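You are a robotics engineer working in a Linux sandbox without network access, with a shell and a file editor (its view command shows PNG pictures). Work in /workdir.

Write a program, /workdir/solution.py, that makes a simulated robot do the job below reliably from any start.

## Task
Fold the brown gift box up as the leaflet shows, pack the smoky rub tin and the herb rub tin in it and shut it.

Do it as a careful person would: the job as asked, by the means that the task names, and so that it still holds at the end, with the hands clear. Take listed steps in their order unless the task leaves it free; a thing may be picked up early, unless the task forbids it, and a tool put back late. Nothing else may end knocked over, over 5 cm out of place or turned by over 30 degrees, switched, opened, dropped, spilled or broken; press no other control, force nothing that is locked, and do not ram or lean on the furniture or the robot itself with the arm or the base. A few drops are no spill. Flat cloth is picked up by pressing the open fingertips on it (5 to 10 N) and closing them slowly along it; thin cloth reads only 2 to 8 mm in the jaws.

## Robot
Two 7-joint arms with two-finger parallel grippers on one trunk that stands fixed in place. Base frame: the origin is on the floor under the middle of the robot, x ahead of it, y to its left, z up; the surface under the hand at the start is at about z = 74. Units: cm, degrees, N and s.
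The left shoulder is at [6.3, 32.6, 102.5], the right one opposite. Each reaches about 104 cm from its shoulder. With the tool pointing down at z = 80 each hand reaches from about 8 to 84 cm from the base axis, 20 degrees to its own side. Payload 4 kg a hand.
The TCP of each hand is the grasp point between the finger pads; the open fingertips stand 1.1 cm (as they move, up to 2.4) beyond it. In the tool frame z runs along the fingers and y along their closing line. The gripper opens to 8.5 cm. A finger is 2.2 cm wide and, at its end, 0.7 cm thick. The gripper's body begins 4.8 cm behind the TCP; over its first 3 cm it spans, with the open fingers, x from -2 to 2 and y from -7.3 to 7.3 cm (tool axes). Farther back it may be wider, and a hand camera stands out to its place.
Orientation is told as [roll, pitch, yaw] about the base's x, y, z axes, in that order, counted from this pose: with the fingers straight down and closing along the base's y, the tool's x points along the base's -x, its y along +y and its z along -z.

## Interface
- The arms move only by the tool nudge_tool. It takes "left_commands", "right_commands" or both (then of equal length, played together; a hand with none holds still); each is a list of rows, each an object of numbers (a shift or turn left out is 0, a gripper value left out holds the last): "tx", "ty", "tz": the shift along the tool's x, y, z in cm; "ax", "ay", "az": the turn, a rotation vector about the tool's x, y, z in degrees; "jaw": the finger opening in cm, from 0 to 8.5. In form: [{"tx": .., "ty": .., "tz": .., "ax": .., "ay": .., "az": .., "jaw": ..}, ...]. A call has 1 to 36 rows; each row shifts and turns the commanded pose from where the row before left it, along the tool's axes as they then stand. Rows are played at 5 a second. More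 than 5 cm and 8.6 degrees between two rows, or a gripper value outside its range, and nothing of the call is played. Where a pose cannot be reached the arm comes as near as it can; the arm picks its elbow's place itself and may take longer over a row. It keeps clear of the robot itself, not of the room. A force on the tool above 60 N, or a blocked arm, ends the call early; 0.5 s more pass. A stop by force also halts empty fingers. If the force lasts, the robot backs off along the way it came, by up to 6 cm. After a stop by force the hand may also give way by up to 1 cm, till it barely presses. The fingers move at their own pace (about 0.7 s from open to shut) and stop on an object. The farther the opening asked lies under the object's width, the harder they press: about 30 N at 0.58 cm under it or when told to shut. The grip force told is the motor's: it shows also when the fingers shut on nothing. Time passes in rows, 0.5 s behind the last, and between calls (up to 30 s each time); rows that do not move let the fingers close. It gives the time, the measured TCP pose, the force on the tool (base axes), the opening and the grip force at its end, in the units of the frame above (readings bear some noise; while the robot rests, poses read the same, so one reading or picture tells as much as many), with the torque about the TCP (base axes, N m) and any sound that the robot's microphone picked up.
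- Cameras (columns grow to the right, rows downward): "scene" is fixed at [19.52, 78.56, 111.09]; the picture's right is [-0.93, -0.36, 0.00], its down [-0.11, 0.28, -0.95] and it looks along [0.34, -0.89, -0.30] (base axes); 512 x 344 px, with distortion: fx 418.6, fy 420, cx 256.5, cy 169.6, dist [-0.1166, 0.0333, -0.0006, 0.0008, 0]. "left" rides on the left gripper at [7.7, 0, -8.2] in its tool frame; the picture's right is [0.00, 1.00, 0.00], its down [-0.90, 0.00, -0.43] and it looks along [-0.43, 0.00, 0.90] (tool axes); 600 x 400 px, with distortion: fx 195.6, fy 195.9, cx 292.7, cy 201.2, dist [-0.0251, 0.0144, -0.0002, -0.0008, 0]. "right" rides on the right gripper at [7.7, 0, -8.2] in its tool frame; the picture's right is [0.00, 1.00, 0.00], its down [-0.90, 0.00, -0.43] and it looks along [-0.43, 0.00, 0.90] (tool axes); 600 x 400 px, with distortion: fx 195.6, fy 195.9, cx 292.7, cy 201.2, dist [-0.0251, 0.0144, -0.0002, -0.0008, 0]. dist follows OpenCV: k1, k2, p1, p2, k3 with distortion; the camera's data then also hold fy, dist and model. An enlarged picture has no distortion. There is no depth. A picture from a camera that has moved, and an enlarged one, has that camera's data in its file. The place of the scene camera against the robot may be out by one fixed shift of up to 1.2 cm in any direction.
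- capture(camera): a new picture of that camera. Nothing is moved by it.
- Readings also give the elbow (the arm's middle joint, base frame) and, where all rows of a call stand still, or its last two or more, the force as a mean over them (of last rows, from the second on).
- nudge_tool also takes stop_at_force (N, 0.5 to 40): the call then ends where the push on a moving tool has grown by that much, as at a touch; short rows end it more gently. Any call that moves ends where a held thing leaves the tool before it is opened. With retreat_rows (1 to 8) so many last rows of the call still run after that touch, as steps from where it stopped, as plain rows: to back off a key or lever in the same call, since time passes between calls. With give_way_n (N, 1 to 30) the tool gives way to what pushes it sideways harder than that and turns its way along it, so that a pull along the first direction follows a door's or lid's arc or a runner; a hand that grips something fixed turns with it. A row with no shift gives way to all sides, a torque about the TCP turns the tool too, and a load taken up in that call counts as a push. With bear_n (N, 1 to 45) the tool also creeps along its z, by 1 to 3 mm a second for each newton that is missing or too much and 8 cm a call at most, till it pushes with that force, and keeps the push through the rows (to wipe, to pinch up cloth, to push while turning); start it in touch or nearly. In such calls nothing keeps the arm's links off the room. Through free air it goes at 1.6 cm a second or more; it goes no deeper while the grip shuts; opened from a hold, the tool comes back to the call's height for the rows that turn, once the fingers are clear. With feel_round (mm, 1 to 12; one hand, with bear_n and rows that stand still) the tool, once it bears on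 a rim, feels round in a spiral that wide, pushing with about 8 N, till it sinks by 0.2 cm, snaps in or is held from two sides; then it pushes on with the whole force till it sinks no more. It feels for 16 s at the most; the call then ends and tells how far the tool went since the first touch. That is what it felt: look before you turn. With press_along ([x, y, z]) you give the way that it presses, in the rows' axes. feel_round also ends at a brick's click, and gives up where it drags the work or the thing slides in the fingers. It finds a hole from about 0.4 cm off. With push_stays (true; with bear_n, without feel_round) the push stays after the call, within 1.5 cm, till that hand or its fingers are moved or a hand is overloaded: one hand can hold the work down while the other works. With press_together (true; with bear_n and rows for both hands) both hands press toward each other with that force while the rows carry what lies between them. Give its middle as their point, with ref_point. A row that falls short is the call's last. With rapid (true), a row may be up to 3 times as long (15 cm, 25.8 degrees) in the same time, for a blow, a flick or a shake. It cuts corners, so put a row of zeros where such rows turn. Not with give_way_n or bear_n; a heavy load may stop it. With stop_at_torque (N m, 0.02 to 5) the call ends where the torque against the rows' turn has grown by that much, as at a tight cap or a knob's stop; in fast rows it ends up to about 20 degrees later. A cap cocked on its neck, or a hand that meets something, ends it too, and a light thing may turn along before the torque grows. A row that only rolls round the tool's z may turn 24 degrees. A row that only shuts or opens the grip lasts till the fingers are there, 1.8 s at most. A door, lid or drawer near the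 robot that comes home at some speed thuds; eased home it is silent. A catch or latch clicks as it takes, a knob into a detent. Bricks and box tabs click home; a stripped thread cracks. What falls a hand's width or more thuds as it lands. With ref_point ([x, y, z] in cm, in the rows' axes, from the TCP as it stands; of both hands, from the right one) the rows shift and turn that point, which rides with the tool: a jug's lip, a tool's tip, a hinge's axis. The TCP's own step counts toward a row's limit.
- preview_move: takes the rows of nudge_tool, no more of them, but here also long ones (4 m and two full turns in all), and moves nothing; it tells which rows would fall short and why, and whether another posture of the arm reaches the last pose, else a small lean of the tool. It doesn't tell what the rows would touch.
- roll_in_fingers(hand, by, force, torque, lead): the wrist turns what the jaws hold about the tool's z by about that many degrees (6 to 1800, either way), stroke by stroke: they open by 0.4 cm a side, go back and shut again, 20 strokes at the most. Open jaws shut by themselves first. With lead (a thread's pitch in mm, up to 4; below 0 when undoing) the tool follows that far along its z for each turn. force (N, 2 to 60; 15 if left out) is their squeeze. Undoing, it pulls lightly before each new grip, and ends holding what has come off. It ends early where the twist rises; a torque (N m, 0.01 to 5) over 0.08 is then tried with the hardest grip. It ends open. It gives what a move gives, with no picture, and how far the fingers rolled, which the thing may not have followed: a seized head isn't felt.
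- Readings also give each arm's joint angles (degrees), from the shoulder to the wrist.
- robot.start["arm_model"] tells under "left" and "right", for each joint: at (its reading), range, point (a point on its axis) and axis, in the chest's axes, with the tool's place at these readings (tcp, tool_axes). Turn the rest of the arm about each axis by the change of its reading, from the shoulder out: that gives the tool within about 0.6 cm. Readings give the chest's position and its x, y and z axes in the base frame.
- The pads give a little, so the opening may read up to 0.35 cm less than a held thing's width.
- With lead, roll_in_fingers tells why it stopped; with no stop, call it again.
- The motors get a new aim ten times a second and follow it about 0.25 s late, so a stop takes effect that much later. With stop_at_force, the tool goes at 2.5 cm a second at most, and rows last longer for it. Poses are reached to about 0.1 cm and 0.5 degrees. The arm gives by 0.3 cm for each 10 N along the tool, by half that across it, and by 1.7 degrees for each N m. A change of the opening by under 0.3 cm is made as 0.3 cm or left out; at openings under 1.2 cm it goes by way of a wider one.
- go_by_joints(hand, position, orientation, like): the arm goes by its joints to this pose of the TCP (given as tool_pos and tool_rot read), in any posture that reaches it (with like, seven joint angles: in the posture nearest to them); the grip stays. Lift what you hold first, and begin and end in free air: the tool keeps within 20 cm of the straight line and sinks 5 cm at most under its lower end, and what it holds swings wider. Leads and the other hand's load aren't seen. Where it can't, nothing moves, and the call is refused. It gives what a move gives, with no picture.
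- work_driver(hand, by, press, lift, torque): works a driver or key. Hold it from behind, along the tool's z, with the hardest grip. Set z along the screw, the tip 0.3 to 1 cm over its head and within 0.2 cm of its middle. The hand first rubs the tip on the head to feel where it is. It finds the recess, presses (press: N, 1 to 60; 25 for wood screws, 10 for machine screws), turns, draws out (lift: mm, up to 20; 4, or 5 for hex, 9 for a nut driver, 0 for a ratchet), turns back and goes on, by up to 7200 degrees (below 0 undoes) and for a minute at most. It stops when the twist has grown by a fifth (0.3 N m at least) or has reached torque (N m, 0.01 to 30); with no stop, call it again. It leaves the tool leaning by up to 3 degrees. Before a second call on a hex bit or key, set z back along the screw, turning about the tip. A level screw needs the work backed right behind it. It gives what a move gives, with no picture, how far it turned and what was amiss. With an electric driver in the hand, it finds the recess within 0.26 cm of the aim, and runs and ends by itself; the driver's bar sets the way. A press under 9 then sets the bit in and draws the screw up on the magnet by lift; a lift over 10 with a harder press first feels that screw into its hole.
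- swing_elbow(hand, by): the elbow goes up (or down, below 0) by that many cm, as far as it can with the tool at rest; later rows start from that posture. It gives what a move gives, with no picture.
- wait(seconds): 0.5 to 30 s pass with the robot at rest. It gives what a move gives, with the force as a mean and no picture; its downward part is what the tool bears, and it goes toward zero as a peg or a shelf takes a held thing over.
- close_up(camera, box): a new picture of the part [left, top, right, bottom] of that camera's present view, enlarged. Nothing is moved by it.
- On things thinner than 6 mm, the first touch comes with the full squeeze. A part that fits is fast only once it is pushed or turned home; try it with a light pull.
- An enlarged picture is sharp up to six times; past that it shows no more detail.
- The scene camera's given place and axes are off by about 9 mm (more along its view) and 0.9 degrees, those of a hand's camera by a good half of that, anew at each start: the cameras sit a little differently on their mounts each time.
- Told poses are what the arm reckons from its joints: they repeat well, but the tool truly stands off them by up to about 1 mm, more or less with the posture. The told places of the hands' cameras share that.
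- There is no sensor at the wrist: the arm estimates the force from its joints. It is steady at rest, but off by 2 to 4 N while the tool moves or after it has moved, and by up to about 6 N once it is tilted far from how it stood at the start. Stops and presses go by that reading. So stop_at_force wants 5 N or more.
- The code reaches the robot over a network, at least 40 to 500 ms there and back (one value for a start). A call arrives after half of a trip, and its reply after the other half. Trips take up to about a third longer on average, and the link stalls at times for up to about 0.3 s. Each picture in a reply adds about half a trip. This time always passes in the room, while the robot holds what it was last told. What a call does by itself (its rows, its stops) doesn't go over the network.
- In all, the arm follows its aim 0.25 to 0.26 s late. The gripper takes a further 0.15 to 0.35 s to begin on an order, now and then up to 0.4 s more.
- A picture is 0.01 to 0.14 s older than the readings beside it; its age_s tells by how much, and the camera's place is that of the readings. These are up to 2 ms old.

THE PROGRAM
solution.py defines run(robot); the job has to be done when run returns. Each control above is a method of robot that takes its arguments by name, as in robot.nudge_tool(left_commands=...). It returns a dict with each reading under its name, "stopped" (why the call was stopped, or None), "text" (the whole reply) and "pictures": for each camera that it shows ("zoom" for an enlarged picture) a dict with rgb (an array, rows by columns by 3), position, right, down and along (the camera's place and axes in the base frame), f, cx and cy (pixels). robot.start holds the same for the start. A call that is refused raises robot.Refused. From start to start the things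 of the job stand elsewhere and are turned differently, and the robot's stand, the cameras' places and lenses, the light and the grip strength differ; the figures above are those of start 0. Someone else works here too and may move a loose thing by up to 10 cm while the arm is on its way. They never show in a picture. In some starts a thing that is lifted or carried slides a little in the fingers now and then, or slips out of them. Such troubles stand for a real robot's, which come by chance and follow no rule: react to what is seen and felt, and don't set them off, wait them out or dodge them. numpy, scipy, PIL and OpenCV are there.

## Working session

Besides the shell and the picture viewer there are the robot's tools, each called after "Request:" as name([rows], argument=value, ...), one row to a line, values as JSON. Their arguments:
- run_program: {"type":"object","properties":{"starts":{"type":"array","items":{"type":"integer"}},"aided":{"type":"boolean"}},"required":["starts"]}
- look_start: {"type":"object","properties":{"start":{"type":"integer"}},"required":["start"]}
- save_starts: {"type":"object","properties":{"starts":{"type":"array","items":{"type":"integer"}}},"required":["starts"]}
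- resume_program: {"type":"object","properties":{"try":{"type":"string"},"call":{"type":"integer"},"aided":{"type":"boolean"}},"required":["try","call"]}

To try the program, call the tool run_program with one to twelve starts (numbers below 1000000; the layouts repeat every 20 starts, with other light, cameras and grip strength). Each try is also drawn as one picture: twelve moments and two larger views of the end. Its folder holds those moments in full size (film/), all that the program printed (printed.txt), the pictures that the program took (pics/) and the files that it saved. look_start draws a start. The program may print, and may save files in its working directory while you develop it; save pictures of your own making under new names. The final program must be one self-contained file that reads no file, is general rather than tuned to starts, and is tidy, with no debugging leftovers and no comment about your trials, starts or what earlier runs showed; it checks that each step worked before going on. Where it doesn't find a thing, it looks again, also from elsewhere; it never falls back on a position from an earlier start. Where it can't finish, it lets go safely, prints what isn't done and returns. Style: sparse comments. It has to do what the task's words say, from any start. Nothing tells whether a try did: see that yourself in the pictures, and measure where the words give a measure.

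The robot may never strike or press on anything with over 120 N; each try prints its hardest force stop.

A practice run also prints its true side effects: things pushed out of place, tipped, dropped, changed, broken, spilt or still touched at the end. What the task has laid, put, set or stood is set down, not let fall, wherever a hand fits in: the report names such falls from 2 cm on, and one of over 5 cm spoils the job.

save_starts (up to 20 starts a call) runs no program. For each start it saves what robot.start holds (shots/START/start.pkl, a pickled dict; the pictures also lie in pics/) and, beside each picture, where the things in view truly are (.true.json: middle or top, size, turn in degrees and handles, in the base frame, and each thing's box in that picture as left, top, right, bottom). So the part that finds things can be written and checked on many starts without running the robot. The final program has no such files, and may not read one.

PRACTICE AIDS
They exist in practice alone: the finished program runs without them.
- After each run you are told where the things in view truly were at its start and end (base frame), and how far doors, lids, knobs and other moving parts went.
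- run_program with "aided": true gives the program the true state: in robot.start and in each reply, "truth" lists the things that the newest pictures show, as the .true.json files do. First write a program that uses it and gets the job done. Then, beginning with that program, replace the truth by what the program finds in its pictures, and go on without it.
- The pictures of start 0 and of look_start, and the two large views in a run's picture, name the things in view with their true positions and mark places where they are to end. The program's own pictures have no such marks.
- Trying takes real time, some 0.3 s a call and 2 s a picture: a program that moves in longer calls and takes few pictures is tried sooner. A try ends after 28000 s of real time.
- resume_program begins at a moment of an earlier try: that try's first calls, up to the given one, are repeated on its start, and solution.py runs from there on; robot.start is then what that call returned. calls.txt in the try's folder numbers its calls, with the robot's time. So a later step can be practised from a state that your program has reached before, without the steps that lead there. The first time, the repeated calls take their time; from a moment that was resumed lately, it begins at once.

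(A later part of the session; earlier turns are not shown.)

```bash
cd /workdir; cat src/b_card.py src/d_moves.py
```

```text
# The blank, in its own frame.
HALF_DEPTH = 5.15
WALL, LID = 5.5, 9.95
EAR_X, SIDE_X, WING_X = 8.0, 8.32, 7.2
FRONT, BACK = -1, 1
TIN_RADIUS, TIN_HEIGHT = 2.55, 2.4


def cut_panels():
    """Each panel's parent and outline. An outline starts and ends at the ends of the panel's crease."""
    wide = lambda half: half + [(-x, y) for x, y in half[::-1]]
    deep = lambda half: half + [(x, -y) for x, y in half[::-1]]
    panels = {'floor': (None, wide([(SIDE_X, -HALF_DEPTH), (SIDE_X, HALF_DEPTH)])),
              'front wall': ('floor', wide([(8, -5.15), (8, -10.65), (1, -10.65), (0.7, -9.95), (0.01, -9.65)])),
              'back wall': ('floor', wide([(8, 5.15), (8, 10.65)])),
              'lid': ('back wall', wide([(7.2, 10.65), (7.2, 20.6)])),
              'tuck': ('lid', wide([(6.65, 20.6), (6.65, 23.2), (6.3, 24.4), (5.6, 25.1), (4.5, 25.4)]))}
    ear = [(8, 5.45), (12.25, 5.45), (12.65, 5.85), (12.65, 8.9), (10.15, 10.3), (8, 10.45)]
    wing = [(7.2, 10.95), (7.9, 11.05), (8.65, 11.4), (9.4, 12), (10.2, 12.85), (11, 13.95), (11.7, 15.15), (11.7, 18.45), (7.2, 20)]
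    for hand in HANDS:
        for name, parent, outline in (('outer wall', 'floor', deep([(SIDE_X, 5.3), (13.83, 5.3)])),
                                      ('wall top', f'{hand} outer wall', deep([(13.83, 4.93), (14.52, 4.93)])),
                                      ('inner wall', f'{hand} wall top', deep([(14.52, 4.9), (19.75, 4.65), (19.75, 1), (20.05, 1)])),
                                      ('front ear', 'front wall', [(x, -y) for x, y in ear]),
                                      ('back ear', 'back wall', ear), ('wing', 'lid', wing)):
            panels[f'{hand} {name}'] = parent, [(x * SIDE[hand], y) for x, y in outline]
    return {name: (parent, np.array([(x, y, CARD / 2) for x, y in outline])) for name, (parent, outline) in panels.items()}


PANELS = cut_panels()


def within(outline, points):
    """Which points lie within a flat outline."""
    a, b = outline[:, None], np.roll(outline, -1, 0)[:, None]
    x, y = points[:, 0], points[:, 1]
    spans = (a[..., 1] > y) != (b[..., 1] > y)
    crossing = a[..., 0] + (y - a[..., 1]) * (b[..., 0] - a[..., 0]) / (b[..., 1] - a[..., 1] + 1e-9)
    return (spans & (x < crossing)).sum(0) % 2 == 1


def edge_points(outline, spacing=0.5):
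    """Points along an outline, with the way out of it."""
    points, outward = [], []
    winding = np.sign(np.cross(outline, np.roll(outline, -1, 0))[:, 2].sum())
    for a, b in zip(outline, np.roll(outline, -1, 0)):
        n = round(np.linalg.norm(b - a) / spacing)
        points += [a + (b - a) * (i + 0.5) / n for i in range(n)]
        outward += [np.cross(unit(b - a), Z) * winding] * n
    return np.array(points), np.array(outward)


EDGES = {name: edge_points(outline) for name, (_, outline) in PANELS.items()}


class Card:
    """The blank with its creases folded by these angles, in the box's frame."""

    def __init__(self, folds):
        self.places = {'floor': (np.eye(3), np.zeros(3))}
        for name, (parent, outline) in list(PANELS.items())[1:]:
            axis, (R, t) = outline[-1] - outline[0], self.places[parent]
            M = turn(axis, folds.get(name, 0) * np.sign(np.cross(axis, outline.mean(0) - outline[0])[2]))
            self.places[name] = R @ M, t + R @ (outline[0] - M @ outline[0])
        parts = [(EDGES[name][0] @ R.T + t, EDGES[name][1] @ R.T, np.tile(R[:, 2], (len(EDGES[name][0]), 1))) for name, (R, t) in self.places.items()]
        self.points, self.outward, self.normals = joined(*parts)
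        self.names = np.concatenate([[name] * len(EDGES[name][0]) for name in self.places])

    def edges(self, eye):
        """The edges as they show from this point, their directions, and which of them are in sight."""
        toward = eye - self.points
        face = -np.sign((toward * self.normals).sum(1) * (toward * self.outward).sum(1))
        seen = np.ones(len(self.points), bool)
        for name, (R, t) in self.places.items():
            outline, others = PANELS[name][1], self.names != name
            beside, origin = (self.points + self.outward * 0.45 - t) @ R, (eye - t) @ R
            seen &= ~(others & (np.abs(beside[:, 2] - CARD / 2) < 0.15) & (np.abs(self.normals @ R[:, 2]) > 0.9) & within(outline, beside))
            own = (self.points + self.outward * 0.1 - t) @ R
            share = (own[:, 2] - CARD / 2) / (own[:, 2] - origin[2] + 1e-9)
            seen &= ~(others & (share > 0.002) & (share < 1) & within(outline, own + (origin - own) * share[:, None]))
        return self.points + self.normals * face[:, None] * CARD / 2, np.cross(self.normals, self.outward), seen


def along(angle, end=FRONT):
    """Up a front or back wall that is folded by this angle."""
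    return np.array([0, end * cos(angle), sin(angle)])


def inward(angle, end=FRONT):
    return np.array([0, -end * sin(angle), cos(angle)])


def on_wall(x, height, angle, off=0.0, end=FRONT):
    return np.array([x, end * HALF_DEPTH, CARD / 2]) + along(angle, end) * height + inward(angle, end) * off


def lean(x=0.0, y=0.0):
    return unit([math.tan(math.radians(x)), math.tan(math.radians(y)), 1])


def touching(box, point, normal, up, camera, step, jaw=0.0, card=CARD / 2):
    """The pose in which the fingertips just touch a panel through this point."""
    pose, normal = box.pose(point, up, camera, jaw, step), unit(box.vector(normal))
    corner = np.abs(normal @ pose.R[:, :2]) @ (1.1, PAD + jaw / 2)
    return pose.but(normal * (card + corner))


class Handle(NamedTuple):
    """Where a hand clamps the front wall, which serves as the blank's handle."""
    hand: str
    camera: np.ndarray
    x: float = 0.0
    height: float = 1.8
    cant: float = 0.0

    def pose(self, box, angle, jaw=0.0, step=SLOW):
        return box.pose(on_wall(self.x, self.height, angle), along(angle) * cos(self.cant) + X * sin(self.cant), self.camera, jaw, step)


def edge_pusher(box, handle, angle, into, z=0.0, step=CREEP):
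    """The outer finger's pad against the front wall's edge."""
    pad = on_wall(handle.x, WALL, angle) + (0, into, z - CARD / 2)
    return box.pose(pad - along(-6) * 2, inward(-6), handle.camera, 4.0, step)


def anchor(box, handle, bearing, camera, z, step=FAST):
    """Shut fingers on the floor, leaning away."""
    away = np.array([sin(bearing), cos(bearing), 0])
    return touching(box, (handle.x / 5, 2.6, CARD / 2 + z), Z, Z * cos(33) + away * sin(33), np.cross(away, Z) * camera, step)


def lift_front_wall(arms, box, handle, bearing, side):
    """One hand holds the floor down; the other pushes on the flat wall's edge, so that friction lifts it, and clamps it."""
    hand, other = handle.hand, OTHER[handle.hand]
    holder = lambda z, step: anchor(box, handle, bearing, side, z, step)
    pusher = lambda *args: edge_pusher(box, handle, *args)
    arms.move({other: [holder(0.4, EASY), holder(-1.9, CREEP)], hand: [pusher(0, -1.2, 0.6, EASY), pusher(0, -1.2, -0.05)]})
    arms.go(hand, pusher(0, 0.2, -0.2), pusher(0, 1.6, -0.2))
    arms.go(hand, *[pusher(angle, 1.6, 0, SLOW) for angle in (0, 4, 12, 20, 28, 34)], pusher(20, 0.8, 0, SLOW), pusher(0, -0.5, 0, SLOW))
    # The wall now stands a little open, so that its edge comes to lie well up the pad.
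    arms.go(hand, pusher(7, 1.5, -0.65), *[pusher(angle, 1.5, -0.65, SLOW) for angle in range(15, 48, 8)])
    arms.go(hand, pusher(60, 1.2, -1.6), handle.pose(box, 84, 3.7, CREEP).but(box.vector((0, 1.7, 0.6))))
    arms.go(hand, *[handle.pose(box, 84, 0, CREEP)] * 4)
    arms.go(other, holder(1, EASY), holder(1, FAST).backed(12))


def overfold(arms, box, handle):
    """Card springs back by half, so the wall is folded far past upright."""
    arms.go(handle.hand, *[handle.pose(box, angle) for angle in range(95, 136, 8)],
            *[handle.pose(box, angle, step=EASY) for angle in range(122, 69, -13)])


def carry(arms, handle, frames):
    arms.go(handle.hand, *[handle.pose(frame, 74, step=0.9).but(Z * 0.8) for frame in frames], handle.pose(frames[-1], 70))


def over_handle(box, handle, angle):
    return handle.pose(box, max(angle, 76), 4.0)._replace(tip=box.point(on_wall(handle.x, handle.height + 1.2, angle) - Z * 1.2)).backed(6)


def take_handle(arms, box, handle, angle):
    arms.go(handle.hand, over_handle(box, handle, angle).backed(-6, step=EASY))
    arms.go(handle.hand, *[handle.pose(box, max(angle, 76))] * 4)


def drop_handle(arms, box, handle, angle=72):
    open_jaws = handle.pose(box, angle, 3.0, EASY)
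    arms.go(handle.hand, handle.pose(box, angle), open_jaws, open_jaws)
    arms.go(handle.hand, open_jaws.backed(7))


def lid_grip(box, x, wall, lid, step=SLOW, jaw=0.0, depth=1.8):
    """Jaws over the tuck and on the lid; both angles are taken from the table."""
    return box.pose(on_wall(x, WALL, wall, end=BACK) + along(lid, BACK) * (LID - depth), along(lid, BACK), -X, jaw, step)


def lid_reach(box):
    return box.pose((3, 18.6, 8.0), along(18, BACK), -X, 8.0, EASY).backed(1.4)


def clamp_flat_lid(arms, box, handle, height):
    """The handle tips the blank, so that the other hand's jaws get round the lid, which stands this far off the table."""
    hand, other = handle.hand, OTHER[handle.hand]
    reach = lid_reach(box.of(other)).but(Z * height)
    offer = lambda angle, lift: handle.pose(box, angle, step=EASY).but(Z * lift)
    arms.travel(other, reach.backed(12, step=FAST))
    arms.go(hand, offer(55, 2), offer(40, 4), offer(28, 5))
    arms.go(other, reach)
    arms.go(other, *[reach.backed(-1.4, jaw=0.0)] * 3)
    arms.move({hand: [offer(45, 3), offer(65, 1), offer(80, 0)], other: [lid_grip(box.of(other), 3, 38, 45)]})


def clamp_raised_lid(arms, box, handle, wall, lid):
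    hand, reach = OTHER[handle.hand], lid_grip(box.of(OTHER[handle.hand]), 3, wall, lid, EASY, 7.0)
    arms.travel(hand, reach.backed(11, step=FAST), 22)
    arms.go(hand, reach.backed(0.7))
    arms.go(hand, *[reach.but(jaw=0.0)] * 3)


def bear_down(arms, hand, pose):
    """Presses down from a pose with a bounded force, and gives the crease time to set."""
    press = 0
    for _ in range(9):
        press += np.clip((36 - arms.force(hand)[2]) / 16, -0.4, 0.45)
        arms.go(hand, *[pose.but(-Z * press)] * 2)
    arms.wait(18)


def fold_back_wall(arms, box, handle, start):
    """The lid serves as the crank that folds the back wall far over. Its ears meet the side flaps and give way only slowly."""
    hand, other = handle.hand, OTHER[handle.hand]
    crank = lambda *args: lid_grip(box.of(other), 3, *args)
    arms.go(other, *[crank(wall, lid) for wall, lid in ((50, 60), (65, 75)) if wall > start], crank(80, 88))
    arms.move({other: [crank(95, 92), crank(110, 92), crank(125, 94), crank(135, 96)], hand: [handle.pose(box, 60)]})
    arms.go(other, crank(150, 96), crank(162, 96, CREEP))
    bear_down(arms, other, crank(163, 96, CREEP))
    arms.move({other: [crank(140, 98), crank(120, 95), crank(100, 85), crank(90, 70)], hand: [handle.pose(box, 60)] * 8 + [handle.pose(box, 75)]})
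    free = crank(90, 70, EASY, 3.0)
    arms.go(other, free, free)
    arms.go(other, free.backed(9))
```

```bash
cd /workdir; cat src/e_sides.py src/f_lid.py
```

```text
def side_holder(hand):
    """The handle that leans away from the side at which this hand works."""
    return Handle(OTHER[hand], -X, -2.6, 2.2, -28)


def press_handle(arms, box, handle, *angles):
    arms.go(handle.hand, *[handle.pose(box, angle).but(-Z * 0.5) for angle in angles])


def fold_ear(arms, hand, box, end, last=166):
    """The back ears stand bent outward by the overfold, and their wall gives way to the push."""
    start, give = (-45, 8) if end == BACK else (0, 0)

    def finger(angle, step=EASY, gap=0.0):
        wall = 90 + give * min(0, cos(angle))
        point = on_wall(EAR_X + 3.6 * cos(angle), 1.5, wall, 3.6 * sin(angle), end)
        normal = X * sin(angle) - inward(wall, end) * cos(angle)
        slants = ((55, 45, 45, 30), (25, 20, 5, -15), (50, 42, 35, 35)) if end == BACK else ((45, 45, 45, 30), (-6, -6, -2, 5), (35,) * 4)
        x, y, roll = (np.interp(angle, (-40, 0, 60, 150), slant) for slant in slants)
        return touching(box, point + normal * gap, normal, lean(x, y), turn(lean(x, y), roll * box.side) @ -Y, step)

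    first, way = finger(start - 15, gap=0.8), [*range(start, last - 5, 20), last]
    arms.travel(hand, first.backed(9, step=FAST), 10)
    arms.go(hand, first)
    if not arms.go(hand, *[finger(angle, SLOW) for angle in way if angle < 70], stop_at_force=12):
        arms.go(hand, arms.aim[hand].backed(8, step=EASY))
        raise Failed(f'the {hand} ear is caught')
    arms.go(hand, *[finger(angle, SLOW) for angle in way if angle >= 70])
    arms.wait(8)
    arms.go(hand, *[finger(angle) for angle in range(last - 20, 60, -20)], finger(70, gap=1.0), finger(70, FAST, 1.0).backed(8))


def wedge(box, x, z, step=FAST):
    return box.pose((x, -1.0, z), lean(56, -8), -X, 0, step)


def raise_side(arms, hand, box, handle, rigid, y=-1.0):
    """The handle tips the blank so that the fingers get under the side flap, which they then lift.
    The front wall leans out meanwhile, or the flap would jam under its ear."""
    def finger(reach, angle, tilt, roll=0, step=EASY):
        point = (SIDE_X + reach * cos(angle), y, CARD / 2 + reach * sin(angle))
        up = lean(tilt, -14)
        return touching(box, point, (sin(angle), 0, -cos(angle)), up, turn(up, -roll) @ -X, step)

    front = 85 if rigid else 78
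    level = handle.pose(box, front)
    M, pivot = turn(box.vector(Y) * box.side, -11), box.point((-SIDE_X, 0, 0))
    tipped = level._replace(tip=pivot + M @ (level.tip - pivot) + Z * 0.2, R=M @ level.R)
    arms.travel(hand, wedge(box, 24, 8), 12)
    arms.move({handle.hand: [level, tipped], hand: [wedge(box, 22.5, 1.25, EASY)]})
    arms.go(hand, wedge(box, 17.8, 1.25, SLOW))
    press_handle(arms, box, handle, front)
    arms.go(hand, finger(9.2, 22, 56), finger(8.8, 40, 56), finger(6, 55, 56), finger(4.5, 72, 52))
    press_handle(arms, box, handle, 90)
    arms.go(hand, finger(4.5, 92, 45, 0, SLOW), finger(4.5, 88, 45, 45), finger(4.5, 88, 45, 90), finger(8.5, 91, 40, 90))


def rolling(box, angle, step=SLOW, y=-1.0):
    """One finger keeps the outer wall up while the other one holds the inner wall at this angle to it."""
    strip, reach, tilt = min(85, angle * 0.78), np.interp(angle, [90, 145], [3.4, 4.3]), np.interp(angle, [0, 90, 160], [35, 25, 0])
    hinge = np.array([SIDE_X - 0.69 * sin(strip), y, 5.66 + 0.69 * cos(strip)])
    normal, across = np.array([cos(angle), 0, sin(angle)]), np.array([cos(tilt), 0, -sin(tilt)])
    point = hinge + reach * np.array([-sin(angle), 0, cos(angle)]) + normal * CARD / 2 + across * PAD * (across @ normal > 0)
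    jaw = (SIDE_X + CARD / 2 + 0.1 - point[0]) / cos(tilt) if angle >= 90 else np.interp(angle, [0, 90], [2, 4.9])
    up = np.array([sin(tilt), 0, cos(tilt)]) * cos(14) - Y * sin(14)
    return box.pose(point + across * jaw / 2, up, np.cross(up, across), jaw, step)


def catch_side(arms, hand, box):
    """A side that has sprung back half rolled is stood up again by one finger, while the other one passes over it."""
    def jaws(x, z, step=SLOW):
        up, across = np.array([sin(48), 0, cos(48)]) * cos(14) - Y * sin(14), np.array([cos(48), 0, -sin(48)])
        return box.pose(np.array([x, -1.0, z]) - across * 2.75, up, np.cross(up, across), 5.5, step)

    arms.travel(hand, jaws(18.5, 3.4, FAST).backed(8), 14)
    arms.go(hand, jaws(18.5, 3.4, EASY), jaws(12, 3.4), jaws(SIDE_X + 0.4, 3.8))


def roll_inner_wall(arms, hand, box, start):
    arms.go(hand, rolling(box, start, EASY), *[rolling(box, angle) for angle in range(start, 91, 15)])
    arms.go(hand, *[rolling(box, angle, CREEP) for angle in range(100, 151, 10)])


def lock_inner_wall(arms, hand, box):
    """The jaws rise as they close, which eases the tab over the floor; then they draw it down into its slot."""
    def jaws(z, jaw, step):
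        return box.pose((8.0, -1.0, z), lean(0, -14), Y, jaw, step)

    near, arms.heard = rolling(box, 158, CREEP), ''
    arms.go(hand, near, near)
    arms.go(hand, jaws(2.4, 0.55, 0.2), jaws(3.3, 0.55, 0.15))
    for depth in (0.7, 0.0, -0.6):
        arms.go(hand, jaws(depth, 0.55, CREEP))
        if 'click' in arms.heard:
            break
    home = arms.width(hand) < 1.2
    arms.go(hand, jaws(1.6, 0.55, CREEP), *[jaws(1.6, 3, EASY)] * 2)
    arms.go(hand, jaws(1.6, 3, EASY).backed(8))
    return home


def lid_way(angle):
    """Along the lid or its tuck, tipped forward from upright by this angle."""
    return along(90 + angle, BACK)


def lid_face(angle):
    return -inward(90 + angle, BACK)


def on_lid(x, reach, angle):
    return on_wall(x, WALL, 90, end=BACK) + lid_way(angle) * reach


def lid_corner(box, angle, jaw=0.0, step=SLOW, cant=42):
    """Jaws on the lid's corner, between the tuck and a wing."""
    return box.pose(on_lid(4.0, LID - 1.6, angle), lid_way(angle) * cos(cant) + X * sin(cant), X, jaw, step)


def over_lid(box, angle):
    return lid_corner(box, -12, 7.0, FAST)._replace(tip=lid_corner(box, angle).backed(2.5).tip).backed(6.5)


def take_lid(arms, hand, box, angle):
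    reach = over_lid(box.of(hand), angle).backed(-8, step=EASY)
    arms.go(hand, reach, lid_corner(box.of(hand), -14, 3.0).backed(0.5))
    arms.go(hand, *[lid_corner(box.of(hand), -12)] * 4)


def drop_lid(arms, hand, box, angle):
    free = lid_corner(box.of(hand), angle, 3.0, EASY)
    arms.go(hand, free.but(jaw=0.0), free, free)
    arms.go(hand, free.backed(9))


def fold_wing(arms, hand, box, lid=-12, last=172):
    box = box.of(hand)

    def finger(angle, step=EASY, gap=0.0):
        point = on_lid(WING_X + 3.3 * cos(angle), 6.0, lid) - lid_face(lid) * 3.3 * sin(angle)
        normal = X * sin(angle) + lid_face(lid) * cos(angle)
        up = lid_way(lid) * cos(58) + X * sin(58) - lid_face(lid) * np.interp(angle, [0, 160], [0, 0.25])
        return touching(box, point + normal * gap, normal, up, turn(up, 35 * box.side) @ -Y, step)

    first = finger(-5, gap=1.2)
    arms.travel(hand, first.backed(7, step=FAST), 16)
    arms.go(hand, first, *[finger(angle, EASY if angle < 100 else SLOW) for angle in (*range(0, last - 5, 20), last)])
    arms.go(hand, *[finger(angle) for angle in range(last - 20, 70, -20)], finger(80, gap=1.0), finger(80, FAST, 1.0).backed(8))


def tuck_grip(box, lid, tuck, jaw=0.0, step=SLOW, cant=20):
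    way_up = lid_way(lid + tuck)
    return box.pose(on_lid(0.5, LID, lid) + way_up * 1.3, way_up * cos(cant) + X * sin(cant), X, jaw, step)


def carry_by_lid(arms, hand, frames):
    arms.go(hand, *[lid_corner(frame.of(hand), -12).but(Z * 0.3) for frame in frames], lid_corner(frames[-1].of(hand), -12))


def drop_lid_upward(arms, hand, box):
    loose, upright = lid_corner(box.of(hand), -15, 1.8, EASY), tuck_grip(box.of(hand), -18, 0, 3.0, EASY)
    arms.go(hand, loose, loose, upright, upright.backed(6))


def over_tuck(box, lid):
    return tuck_grip(box, -15, 0, 5.0, FAST)._replace(tip=tuck_grip(box, lid, 0).tip).backed(6)


def take_tuck(arms, hand, box, lid):
    arms.go(hand, over_tuck(box.of(hand), lid).backed(-6, step=EASY), tuck_grip(box.of(hand), -15, 0, 2.5))
    arms.go(hand, *[tuck_grip(box.of(hand), -15, 0)] * 3)


def bend_tuck(arms, hand, box, last=112):
    """The tuck is bent no farther than need be, for its spring keeps the lid shut. Then it draws the lid half down."""
    grip = lambda *args: tuck_grip(box.of(hand), *args)
    arms.go(hand, *[grip(-15 - tuck / 9, tuck).but(-Z * 0.2) for tuck in range(14, last + 1, 14)])
    arms.go(hand, *[grip(lid, np.interp(lid, [-20, 20, 58], [90, 55, 28])).but(-Z * 0.2) for lid in range(-20, 59, 13)])
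    free = grip(28, 52, 3.0, EASY)
    arms.go(hand, grip(43, 40), grip(28, 52), free, free)
    arms.go(hand, free.backed(6))


def backstop(box, gap, step):
    return touching(box, (2, HALF_DEPTH + gap, 4.2), Y, (0.82, 0.42, 0.38), -Y, step)


def tucking(box, lid, tuck, step=SLOW, gap=0.0, jaw=4.5, reach=3.2):
    """The front finger is on the tuck; the rear one stands over the lid."""
    face = lid_face(lid + tuck)
    point = on_lid(2, LID, lid) + lid_way(lid + tuck) * reach + face * (CARD / 2 + gap)
    below = reach * sin(tuck) - CARD / 2 * cos(tuck) + CARD / 2 + 0.2
    tilt = max(0, lid - 90 + math.degrees(math.asin(min(1, below / jaw))))
    across = np.array([0, cos(tilt), sin(tilt)])
    return box.pose(point + across * jaw / 2, (0, -sin(tilt), cos(tilt)), -X, jaw, step)


def tuck_in(arms, hand, box):
    box, other = box.of(OTHER[hand]), OTHER[hand]
    arms.travel(other, backstop(box, 1.8, FAST).backed(5), 14)
    arms.go(other, backstop(box, 1.8, EASY), backstop(box, 0, SLOW))
    arms.travel(hand, tucking(box, 26, 55, FAST, 2.5), 22)
    arms.go(hand, *[tucking(box, *angles) for angles in ((26, 55), (36, 65), (44, 78), (50, 92))])
    arms.go(hand, *[tucking(box, *angles) for angles in ((53, 104), (55, 116))])
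    arms.go(hand, *[tucking(box, *angles, CREEP) for angles in ((61, 116), (67, 113))])
    press = lambda y, z, step=SLOW: box.pose((2, y, z), Z, -X, 4.5, step)
    arms.go(hand, press(-3.3, 7.3), press(-4.0, 6.6), press(-4.0, 5.3))
    arms.go(hand, press(-4.0, 8), press(-4.0, 14, FAST))
    arms.go(other, backstop(box, 1.5, EASY), backstop(box, 1.5, FAST).backed(10))


class Tongs(NamedTuple):
    """How a hand holds a tin. The jaws stand aslant, as they have room only across the box's corner."""
    hand: str
    tilt: float = 0.0

    def pose(self, place, height, jaw=4.3, step=FAST):
        return Pose(np.array([*place[:2], TABLE + height]), turn(Z, -SIDE[self.hand] * 48) @ DOWN @ turn(Y, self.tilt), jaw, step)


def take_tin(arms, tongs, place, jaw):
    height = place[2] - TABLE - TIN_HEIGHT + 0.8
    arms.go(tongs.hand, tongs.pose(place, height + 3.2, jaw, EASY), tongs.pose(place, height, jaw, EASY))
    arms.go(tongs.hand, *[tongs.pose(place, height)] * 3)


def holds_tin(arms, hand):
    return 4.65 < arms.width(hand) < 5.4


def round_the_lid(box, start):
    """Places by which a tin from behind the box gets to its side."""
    x, y, _ = box.local(start)
    x = math.copysign(max(abs(x), 22), x)
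    return [box.point((x, y, 0)), box.point((math.copysign(22, x), min(y, 6), 0)), box.point((math.copysign(17, x), 0, 0))] if y > 2 else []


def tin_way(tongs, places, things):
    """The legs of a tin's way: low over the bare table, and higher from where something is to be crossed."""
    legs, height = [[tongs.pose(places[0], 2.2, step=EASY)]], 2.2
    for start, end in zip(places, places[1:]):
        for place in np.linspace(start, end, 30):
            needed = things[np.linalg.norm((things - place)[:, :2], axis=1) < 9, 2].max(initial=0) - TABLE + 2.7
            if needed > height + 0.5:
                legs.append([tongs.pose(place, height, step=2.5), tongs.pose(place, needed, step=2.5)])
                height = needed
        legs.append([tongs.pose(end, height, step=2.5)])
    return legs


def set_tin(arms, tongs, place, floor, jaw):
    arms.go(tongs.hand, tongs.pose(place, floor + 2, step=EASY), tongs.pose(place, floor + 0.75, step=CREEP))
    arms.go(tongs.hand, *[tongs.pose(place, floor + 0.75, jaw, EASY)] * 3)
    arms.go(tongs.hand, tongs.pose(place, 9, jaw, EASY))
```

```bash
cd /workdir; cat src/g_plan.py src/h_job.py
```

```text
def at_side(hand, folds):
    return {f'{hand} {name}': angle for name, angle in folds.items()}


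STANDING = {'front wall': 66, 'back wall': 88, 'lid': -27, 'left back ear': -42, 'right back ear': -42}
EARS_IN = {'back ear': 82, 'front ear': 83}
LOCKED = {'outer wall': 90, 'wall top': 79, 'inner wall': 100, 'front ear': 90, 'back ear': 90}
SPRUNG = {'outer wall': 51, 'wall top': 42, 'inner wall': 58}, {'outer wall': 48}
TRAY = {'front wall': 90, 'back wall': 90, 'lid': -27, **at_side('left', LOCKED), **at_side('right', LOCKED)}


class Plan(NamedTuple):
    """Who lifts the front wall and how, and the places to which the blank is carried for its back wall, sides and lid."""
    handle: Handle
    bearing: float
    camera: int
    back: Frame
    sides: Frame
    closing: Frame
    closer: str
    swept: np.ndarray


def stretch(arms, hand, poses):
    """By how much these poses are too far from the shoulder or too near to it."""
    shoulder = arms.linkage[hand].forward(Linkage.EASY_POSTURE)[2][1]
    reach = np.linalg.norm([pose.tcp - pose.R[:, 2] * 31 - shoulder for pose in poses], axis=1)
    return max(0, reach.max() - 67, 31 - reach.min())


def free_frames(bench, card, frames):
    """In which frames the floor lies on the table and the card is clear of what else stands there."""
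    return ((bench.at(bench.inside, placed(frames, PANELS['floor'][1])).min(1) > 1)
            & (bench.at(bench.clear, placed(frames, card.points[::3])).min(1) > 1.5))


def station(bench, card, wish, strain):
    """The free frame near the one wished for in which the arms work with ease."""
    frames = around(wish, 26, 2, 0, 1)
    frames = frames[free_frames(bench, card, frames)]
    away = np.hypot(frames[:, 0] - wish.x, (frames[:, 1] - wish.y) / 2)
    best = math.inf, None
    for i in np.argsort(away):
        if away[i] < best[0]:
            best = min(best, (away[i] + 3 * strain(Frame(*frames[i])), Frame(*frames[i])), key=lambda one: one[0])
    return best


def route(bench, card, start, end):
    """Frames from start to end, moved aside wherever the card would sweep over something."""
    swing = wrap(end.yaw - start.yaw)
    n = math.ceil(max(abs(swing) / 8, math.dist(start[:2], end[:2]) / 2.5, 1))
    frames, aside = [start], np.zeros(2)
    for t in np.arange(1, n) / n:
        straight = Frame(start.x + (end.x - start.x) * t, start.y + (end.y - start.y) * t, start.yaw + swing * t)
        near = around(straight, 12, 1, 0, 1)
        near = near[free_frames(bench, card, near)]
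        if len(near):
            shifts = near[:, :2] - straight[:2]
            aside = shifts[(np.linalg.norm(shifts, axis=1) + np.linalg.norm(shifts - aside, axis=1) / 2).argmin()]
        frames.append(Frame(straight.x + aside[0], straight.y + aside[1], straight.yaw))
    return frames + [end]


def plan_lift(arms, hand, frames, tried):
    """How this hand takes the front wall, and how the other one leans out of its way. What has been tried counts for less."""
    box, own, other, plans = frames[0], arms.linkage[hand], arms.linkage[OTHER[hand]], []
    for camera in (X, -X):
        handle = Handle(hand, camera, 2.5 * SIDE[hand])
        poses = [edge_pusher(box, handle, 0, -1.2, 3), handle.pose(box, 85, 4.0)]
        room = own.room([*poses, *[handle.pose(frame, 74) for frame in frames[::2]]])
        fingers, arm = joined(*map(hand_spheres, poses)), own.spheres(own.solve(poses[0])[0])
        for bearing, side in itertools.product(range(-90, 91, 15), (1, -1)):
            holder = anchor(box, handle, bearing, side, 0)
            gap = clearance(hand_spheres(holder), fingers)
            if gap > 0.5 and room > 3:
                q, other_room = other.solve(holder)
                arm_gap = min(clearance(other.spheres(q), joined(arm, fingers)), clearance(hand_spheres(holder), arm))
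                if arm_gap > 3.5 and other_room > 3:
                    ease = min(room, other_room, 20) + 6 * min(gap, 3) + min(arm_gap, 16)
                    alike = sum((one, other_side) == (hand, side) and abs(angle - bearing) < 30 for one, angle, other_side in tried)
                    plans.append((ease - 10 * alike, handle, bearing, side))
    return max(plans, key=lambda one: one[0], default=(-math.inf, None, 0, 0))


def plan_parking(arms, bench, tins, swept):
    """New places for the tins that lie where the card will sweep or are awkward to reach; None if there is no room."""
    places = bench.points[::2, ::2].reshape(-1, 3)
    places = places[(bench.at(bench.inside, places) > 4.5) & (bench.at(bench.clear, places) > 8)]
    distance = spatial.cKDTree(swept[:, :2]).query
    places, parking = places[distance(places[:, :2])[0] > 6.5], {}
    for name, place in tins.items():
        hand = tin_hand(tins, name)
        strain = lambda spot: stretch(arms, hand, [Tongs(hand).pose(spot, height) for height in (0, 13)])
        if distance(place[:2])[0] < 5.5 or strain(place) > 3:
            others = [parking.get(other, tins[other]) for other in tins if other != name]
            for near in places[np.argsort(np.linalg.norm(places - place, axis=1))]:
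                if all(math.dist(near[:2], other[:2]) > 11 for other in others) and strain(near) == 0:
                    parking[name] = near
                    break
            else:
                return None
    return parking


def tin_hand(tins, name):
    return 'left' if tins[name][1] >= max(place[1] for place in tins.values()) else 'right'


def tongs_for(arms, hand, *places):
    """Upright jaws, unless the arm needs them tilted to reach these places."""
    strain = lambda tongs: max(3, stretch(arms, hand, [tongs.pose(place, height) for place in places for height in (0, 13)]))
    return min((Tongs(hand, tilt) for tilt in (0, 12, -12, 24, -24)), key=strain)


def make_plan(arms, bench, box, tins, tried):
    flat, standing, tray = Card({'front wall': 70}), Card(STANDING), Card(TRAY)

    def back_strain(hand, frame):
        handle, crank = Handle(hand, X, 2.5 * SIDE[hand]), frame.of(OTHER[hand])
        return (stretch(arms, hand, [handle.pose(frame, angle) for angle in (28, 135)])
                + stretch(arms, OTHER[hand], [lid_reach(crank).backed(12), lid_grip(crank, 3, 162, 98), lid_grip(crank, 3, 90, 70).backed(9)]))

    def side_strain(frame):
        return sum(stretch(arms, hand, [wedge(frame.of(hand), 24, 1), rolling(frame.of(hand), 150), over_lid(frame.of(hand), -27),
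                                        side_holder(OTHER[hand]).pose(frame.of(OTHER[hand]), 76)]) for hand in HANDS)

    def lid_strain(hand, frame):
        return (stretch(arms, hand, [lid_corner(frame.of(hand), -12), tuck_grip(frame.of(hand), 58, 28), tucking(frame.of(OTHER[hand]), 67, 113)])
                + stretch(arms, OTHER[hand], [backstop(frame.of(OTHER[hand]), 0, FAST)]))

    closings = [(*station(bench, tray, Frame(46, -21 * SIDE[hand], 270 + 45 * SIDE[hand]), lambda f: lid_strain(hand, f)), hand) for hand in HANDS]
    _, closing, closer = min(closings, key=lambda one: one[0] - SIDE[one[2]])
    plans = []
    for shift in (0, 5, 10, 15):
        side_cost, sides = station(bench, standing, Frame(48, -2 - shift, 270), side_strain)
        for hand in HANDS:
            back_cost, back = station(bench, flat, Frame(44, -4 * SIDE[hand] - shift, 270 + 78 * SIDE[hand]), lambda f: back_strain(hand, f))
            if not (back and sides and closing):
                continue
            to_back, to_sides = route(bench, flat, box, back), route(bench, standing, back, sides)
            lanes = np.concatenate([grid(low, high, 2, 0).reshape(-1, 3) for low, high in (((-37, -8), (37, 6)), ((-16, 6), (17, 17)))])
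            swept = [placed(np.array(frames)[:, :3], points[::2]).reshape(-1, 3)
                     for frames, points in (([box], Card({}).points), (to_back, flat.points), (to_sides, standing.points), ([sides], lanes))]
            swept = np.concatenate(swept)
            parking = plan_parking(arms, bench, tins, swept)
            ease, handle, bearing, camera = plan_lift(arms, hand, to_back + to_sides, tried)
            if handle and parking is not None:
                cost = side_cost + back_cost + shift / 2 + 4 * len(parking) + abs(wrap(back.yaw - box.yaw)) / 10 - ease
                plans.append((cost, Plan(handle, bearing, camera, back, sides, closing, closer, swept)))
    if not plans:
        raise Failed('there is no room on the table to fold the box')
    return min(plans, key=lambda one: one[0])[1]


TINS = ('smoky', 'herb')
TRIES = 4


def lookout(hand, target, jaw, yaw=90, tilt=30, distance=39):
    """The pose in which a hand's camera sees this point clear of the fingers."""
    R = turn(Z, -SIDE[hand] * yaw) @ DOWN @ turn(Y, tilt)
    return Pose(target + R @ (distance * sin(6) - 7.7, 0, 8.2 + finger_length(jaw) - distance), R, jaw)


class Eyes:
    def __init__(self, arms):
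        self.arms = arms
        self.errors = {hand: np.zeros(6) for hand in HANDS}

    def view(self, hand, reply=None):
        reply = reply or self.arms.robot.capture(camera=hand)
        return View(reply['pictures'][hand], self.errors[hand], self.arms.spheres())

    def look(self, target, yaw=90, tilt=30, apart=0):
        """Both hands' views of a point. The hand that is more in the other's way moves first."""
        arms = self.arms
        for hand in sorted(HANDS, key=lambda one: SIDE[one] * (target[1] - arms.aim[one].tip[1])):
            arms.travel(hand, lookout(hand, target - Y * SIDE[hand] * apart, arms.aim[hand].jaw, yaw, tilt), 24, 50)
        return [self.view(hand) for hand in HANDS]

    def look_again(self, target, count):
        return self.look(target, *((90, 30, 0), (200, 0, 15), (130, 20, 5))[count % 3])


class Job:
    def __init__(self, robot):
        self.arms = Arms(robot)
        self.eyes = Eyes(self.arms)
        self.box = self.bench = self.plan = None
        self.views, self.lifts, self.folds, self.tins, self.locked = [], [], {}, {}, set()

    def survey(self):
        """Finds the flat blank. Its views from all round also tell how the cameras sit on their mounts."""
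        card, errors = Card({}), list(self.eyes.errors.values())
        anywhere = lambda views: search(views, card, Frame(48, 0, 0), 27.5, 180, True)
        views = [self.eyes.view(hand, self.arms.robot.start) for hand in HANDS]
        box = anywhere(views)
        for _ in range(TRIES):
            target = np.clip(box.point((0, 5, 0)), (36, -25, 0), (58, 25, TABLE))
            views += self.eyes.look_again(target, 1) + self.eyes.look(target)
            box = anywhere(views[-2:])
            kept = [view for view in views if match([view], card, best_frame([view], card, box)) > 0.3]
            if all(view in kept for view in views[-4:]):
                box = fit(kept, box, {}, errors=errors, reaches=(6, 4, 3, 2, 1.5))
                if match(kept, card, box) > 0.45:
                    self.box, self.views, self.bench = box, kept, Bench(kept, box)
                    return
        raise Failed('the blank is not to be seen')

    def look(self, *outcomes):
        """Finds the box anew, and the angles of the creases that a step may have changed."""
        for count in range(TRIES):
            views = self.eyes.look_again(self.box.point((0, 3, 1)), count)
            box, folds, quality = locate(views, self.box, self.folds, outcomes or [{}])
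            if quality > 0.35:
                self.box, self.folds, self.views = box, folds, views
                return
        raise Failed('the box is not to be seen')

    def tin_near(self, views, name, reach):
        place = find_tin(views, name, self.tins[name][:2], (reach, reach))
        if place is not None and self.in_box(place):
            place = find_tin(views, name, place[:2], (2, 2), TABLE + CARD)
        return place

    def other_tin(self, name):
        return self.tins[TINS[1 - TINS.index(name)]]

    def in_box(self, place):
        return bool(self.locked) and bool((np.abs(self.box.local(place)[:2]) < (SIDE_X, HALF_DEPTH)).all())

    def seek_tin(self, name, views=()):
        """Finds a tin anywhere on the table, in these views or in new ones."""
        near = np.clip(self.tins.get(name, self.box)[:2], (38, -24), (56, 18))
        looks = (self.eyes.look(np.array([*target, TABLE])) for target in (near, (45, 18), (45, -24), (56, 0), (38, 0)))
        for seen in itertools.chain([views] if views else [], looks):
            place = find_tin(seen, name)
            if place is not None:
                self.tins[name] = place
                return
        raise Failed(f'the {name} rub tin is not to be seen')

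    def stand_aside(self, hand, height=14):
        y = float(np.clip(self.box.y - SIDE[hand] * 34, -55, 52))
        self.arms.travel(hand, Pose(np.array([44, y, TABLE + 26]), turn(Z, -SIDE[hand] * 90) @ DOWN, self.arms.aim[hand].jaw), height, 50)

    def let_go(self):
        """Hands that are still low open and draw back; a tin is first lowered on to what is under it."""
        arms = self.arms
        for hand in HANDS:
            if holds_tin(arms, hand) and arms.reading[hand + '_grasp_force'] > 10:
                here = arms.aim[hand]
                arms.go(hand, here.but(Z * (TABLE + 0.6 - here.tip[2]), step=SLOW), stop_at_force=8)
            if arms.aim[hand].tip[2] < TABLE + 20 and arms.width(hand) > 0.1 and arms.reading[hand + '_grasp_force'] > 10:
                free = arms.measured(hand, min(arms.width(hand) + 2, OPEN))
                arms.go(hand, free, free, free)
                arms.go(hand, free.backed(7, step=EASY))

    def see_to(self, done, step, *outcomes):
        """Takes a step and looks at its outcome, until it is done."""
        for _ in range(TRIES):
            if done():
                return
            try:
                step()
            except (Failed, self.arms.robot.Refused) as trouble:
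                print(f'Trying again: {trouble}')
                self.let_go()
            self.look(*outcomes)
        if not done():
            raise Failed('it did not work in several tries')

    def pick_tin(self, name, goal):
        """Looks on the way down, as the tin may have been moved."""
        arms, hand = self.arms, tin_hand(self.tins, name)
        self.stand_aside(OTHER[hand])
        for _ in range(TRIES):
            tongs = Tongs(hand) if self.in_box(goal) else tongs_for(arms, hand, self.tins[name], goal)
            jaw, heights = (6.2, (13, 8.5)) if self.in_box(self.tins[name]) else (8, (13, 5))
            arms.travel(hand, tongs.pose(self.tins[name], heights[0], jaw), heights[0])
            for height in heights:
                arms.go(hand, *[tongs.pose(self.tins[name], height, jaw)] * 2)
                place = self.tin_near([self.eyes.view(hand)], name, 12)
                if place is None:
                    self.seek_tin(name)
                    raise Failed(f'the {name} rub tin is not where it was')
                moved, self.tins[name] = math.dist(place[:2], self.tins[name][:2]) > 1.5, place
                if moved:
                    break
            else:
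                take_tin(arms, tongs, place, jaw)
                return tongs
        raise Failed(f'the {name} rub tin keeps moving')

    def move_tin(self, name, goal):
        arms, tongs = self.arms, self.pick_tin(name, goal)
        points = placed(np.array([self.box[:3]]), Card(self.folds).points)[0]
        things, start = np.array([*points[points[:, 2] < TABLE + 6], self.other_tin(name)]), self.tins[name]
        detour = round_the_lid(self.box, start) if self.in_box(goal) and not self.in_box(start) else []
        for waypoints in tin_way(tongs, [start, *detour, goal], things):
            if holds_tin(arms, tongs.hand):
                arms.go(tongs.hand, *waypoints)
        if not holds_tin(arms, tongs.hand):
            raise Failed(f'the {name} rub tin is not in the fingers')
        self.tins[name] = goal
        set_tin(arms, tongs, goal, *((0.4, 5.7) if self.in_box(goal) else (0, 8)))

    def follow_tins(self):
        for name in TINS:
            place = self.tin_near(self.views, name, 13)
            if place is not None:
                self.tins[name] = place
            elif self.in_box(self.tins[name]):
                self.seek_tin(name, self.views)

    def parking(self):
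        self.follow_tins()
        return plan_parking(self.arms, self.bench, self.tins, self.plan.swept) or {}

    def park_tin(self):
        self.move_tin(*next(iter(self.parking().items())))

    def clear_table(self):
        self.see_to(lambda: not self.parking(), self.park_tin)

    def check_place(self):
        """A last look before a hand goes down, as the box may have been moved."""
        views, card = [self.eyes.view(hand) for hand in HANDS], Card(self.folds)
        near = best_frame(views, card, self.box)
        if match(views, card, near) < 0.3 or not close(near, self.box, 0.8, 3):
            raise Failed('the box has been moved')

    def hold(self, handle):
        angle = self.folds['front wall']
        self.arms.travel(handle.hand, over_handle(self.box, handle, angle), 24)
        self.check_place()
        take_handle(self.arms, self.box, handle, angle)
        self.check_grip(handle.hand)

    def check_grip(self, hand):
        if not 0.1 < self.arms.width(hand) < 0.7:
            raise Failed(f'the card is not in the {hand} hand')

    def lift_front(self):
        arms, first = self.arms, self.box
        self.plan = make_plan(arms, self.bench, first, self.tins, self.lifts)
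        self.clear_table()
        if not close(first, self.box, 2, 5):
            raise Failed('the blank has been moved')
        box, (handle, bearing, camera) = self.box, self.plan[:3]
        self.lifts.append((handle.hand, bearing, camera))
        for hand in HANDS:
            self.stand_aside(hand)
        arms.travel(OTHER[handle.hand], anchor(box, handle, bearing, camera, 3))
        arms.travel(handle.hand, edge_pusher(box, handle, 0, -1.2, 3, FAST))
        self.check_place()
        lift_front_wall(arms, box, handle, bearing, camera)
        self.check_grip(handle.hand)
        self.folds['front wall'] = 70
        self.stand_aside(OTHER[handle.hand])

    def carry_to(self, goal):
        """The hand has the front wall."""
        handle = self.plan.handle
        carry(self.arms, handle, route(self.bench, Card(self.folds), self.box, goal))
        self.check_grip(handle.hand)
        self.box = goal

    def fold_front(self):
        if self.folds.get('front wall', 0) < 35:
            self.lift_front()
        else:
            self.stand_aside(OTHER[self.plan.handle.hand])
            self.hold(self.plan.handle)
        self.carry_to(self.plan.back)
        overfold(self.arms, self.box, self.plan.handle)
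        drop_handle(self.arms, self.box, self.plan.handle)

    def shift(self, goal):
        self.stand_aside(OTHER[self.plan.handle.hand])
        self.hold(self.plan.handle)
        self.carry_to(goal)
        drop_handle(self.arms, self.box, self.plan.handle)

    def bring(self, goal, step):
        self.see_to(lambda: close(self.box, goal, 3, 8), lambda: step(goal))

    def fold_back(self):
        arms, handle = self.arms, self.plan.handle
        self.bring(self.plan.back, self.shift)
        self.stand_aside(OTHER[handle.hand])
        self.hold(handle)
        wall = self.folds.get('back wall', 0)
        lid = wall + self.folds.get('lid', 0)
        height = lid_grip(self.box, 0, wall, lid).tip[2] - TABLE
        if height < 5:
            clamp_flat_lid(arms, self.box, handle, height)
        else:
            clamp_raised_lid(arms, self.box, handle, wall, lid)
        for hand in HANDS:
            self.check_grip(hand)
        fold_back_wall(arms, self.box, handle, wall)
        drop_handle(arms, self.box, handle)

    def hold_down(self, hand):
        """The other hand holds the front wall upright and the floor down, so that this one can work at its side."""
        box, handle, angle = self.box.of(hand), side_holder(hand), self.folds['front wall']
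        self.arms.travel(handle.hand, over_handle(box, handle, angle), 24)
        self.check_place()
        take_handle(self.arms, box, handle, angle)
        self.check_grip(handle.hand)
        press_handle(self.arms, box, handle, 90)
        return box, handle

    def ears_out(self, hand):
        return [end for end, name in ((BACK, 'back'), (FRONT, 'front')) if self.folds.get(f'{hand} {name} ear', 0) < 60]

    def fold_ears(self, hand):
        box, handle = self.hold_down(hand)
        # A back wall that leans in jams its ear on the side flap. Till an ear props it up, the holding hand leans on it.
        unpropped = all(len(self.ears_out(one)) == 2 for one in HANDS)
        for end in self.ears_out(hand):
            press_handle(self.arms, box, handle, *((100, 112, 123) if unpropped and end == BACK else (90,)))
            fold_ear(self.arms, hand, box, end)
        drop_handle(self.arms, box, handle, 76)

    def fold_side(self, hand):
        box, handle = self.hold_down(hand)
        half_rolled = self.folds.get(f'{hand} wall top', 0) + self.folds.get(f'{hand} inner wall', 0) > 45
        if half_rolled:
            catch_side(self.arms, hand, box)
        else:
            raise_side(self.arms, hand, box, handle, bool(self.locked))
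        roll_inner_wall(self.arms, hand, box, 90 if half_rolled else 0)
        if lock_inner_wall(self.arms, hand, box):
            self.locked.add(hand)
        drop_handle(self.arms, box, handle, 88)

    def tin_spot(self, name):
        """Where a tin belongs: at the end of the box that the other one leaves free."""
        other = self.other_tin(name)
        side = -np.sign(self.box.local(other)[0]) if self.in_box(other) else SIDE[tin_hand(self.tins, name)]
        return self.box.point((2.9 * side, 0.2, 0))

    def packed(self, name):
        self.follow_tins()
        return self.in_box(self.tins[name]) and self.box.local(self.tins[name])[0] * np.sign(self.box.local(self.tin_spot(name))[0]) > 2.4

    def pack(self, name):
        self.move_tin(name, self.tin_spot(name))

    def lid_angle(self):
        return self.folds['lid'] + 1.6 * (self.folds['back wall'] - 90)

    def hold_lid(self, hand):
        self.arms.travel(hand, over_lid(self.box.of(hand), self.lid_angle()), 26)
        self.check_place()
        take_lid(self.arms, hand, self.box, self.lid_angle())
        self.check_grip(hand)

    def bend_wing(self, hand):
        self.hold_lid(OTHER[hand])
        fold_wing(self.arms, hand, self.box)
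        drop_lid(self.arms, OTHER[hand], self.box, -18)

    def shift_by_lid(self, goal):
        hand = self.plan.closer
        self.stand_aside(OTHER[hand])
        self.hold_lid(hand)
        carry_by_lid(self.arms, hand, route(self.bench, Card(self.folds), self.box, goal))
        self.check_grip(hand)
        self.box = goal
        drop_lid_upward(self.arms, hand, goal)

    def fold_tuck(self):
        hand = self.plan.closer
        self.stand_aside(OTHER[hand])
        self.arms.travel(hand, over_tuck(self.box.of(hand), self.lid_angle()), 26)
        self.check_place()
        take_tuck(self.arms, hand, self.box, self.lid_angle())
        self.check_grip(hand)
        bend_tuck(self.arms, hand, self.box)

    def shut(self):
        self.stand_aside(self.plan.closer)
        tuck_in(self.arms, self.plan.closer, self.box)

    def steps(self):
        """Does the job, and names each part of it before it begins."""
        folded = lambda name, least: lambda: self.folds.get(name, 0) >= least
        yield 'finding the blank and the tins'
        self.survey()
        for name in TINS:
            self.seek_tin(name, self.views)
        yield 'folding the front wall'
        self.see_to(folded('front wall', 55), self.fold_front, {'front wall': 66})
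        yield 'folding the back wall'
        self.see_to(folded('back wall', 83), self.fold_back, STANDING)
        self.clear_table()
        self.bring(self.plan.sides, self.shift)
        for hand in HANDS:
            yield f'folding the {hand} ears'
            self.see_to(lambda: not self.ears_out(hand), lambda: self.fold_ears(hand), at_side(hand, EARS_IN))
        for hand in HANDS[::-1]:
            yield f'locking the {hand} side wall'
            self.see_to(folded(f'{hand} outer wall', 82), lambda: self.fold_side(hand),
                        {**at_side(hand, LOCKED), 'front wall': 86, 'back wall': 89}, *[at_side(hand, sprung) for sprung in SPRUNG])
        for name in TINS:
            yield f'packing the {name} rub tin'
            self.see_to(lambda: self.packed(name), lambda: self.pack(name))
        for hand in (self.plan.closer, OTHER[self.plan.closer]):
            yield f'folding the {hand} wing'
            self.see_to(folded(f'{hand} wing', 76), lambda: self.bend_wing(hand), {'lid': -24, f'{hand} wing': 87})
        yield 'bending the tuck'
        self.bring(self.plan.closing, self.shift_by_lid)
        self.see_to(folded('tuck', 35), self.fold_tuck, {'lid': 25, 'tuck': 51})
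        yield 'shutting the lid'
        self.see_to(folded('lid', 84), self.shut, {'lid': 90, 'tuck': 88})


def run(robot):
    job, part = Job(robot), None
    try:
        for part in job.steps():
            pass
    except (Failed, robot.Refused) as trouble:
        print(f'Not done, from {part} on: {trouble}')
        job.let_go()
        for hand in HANDS:
            job.arms.rise(hand, 24)
```

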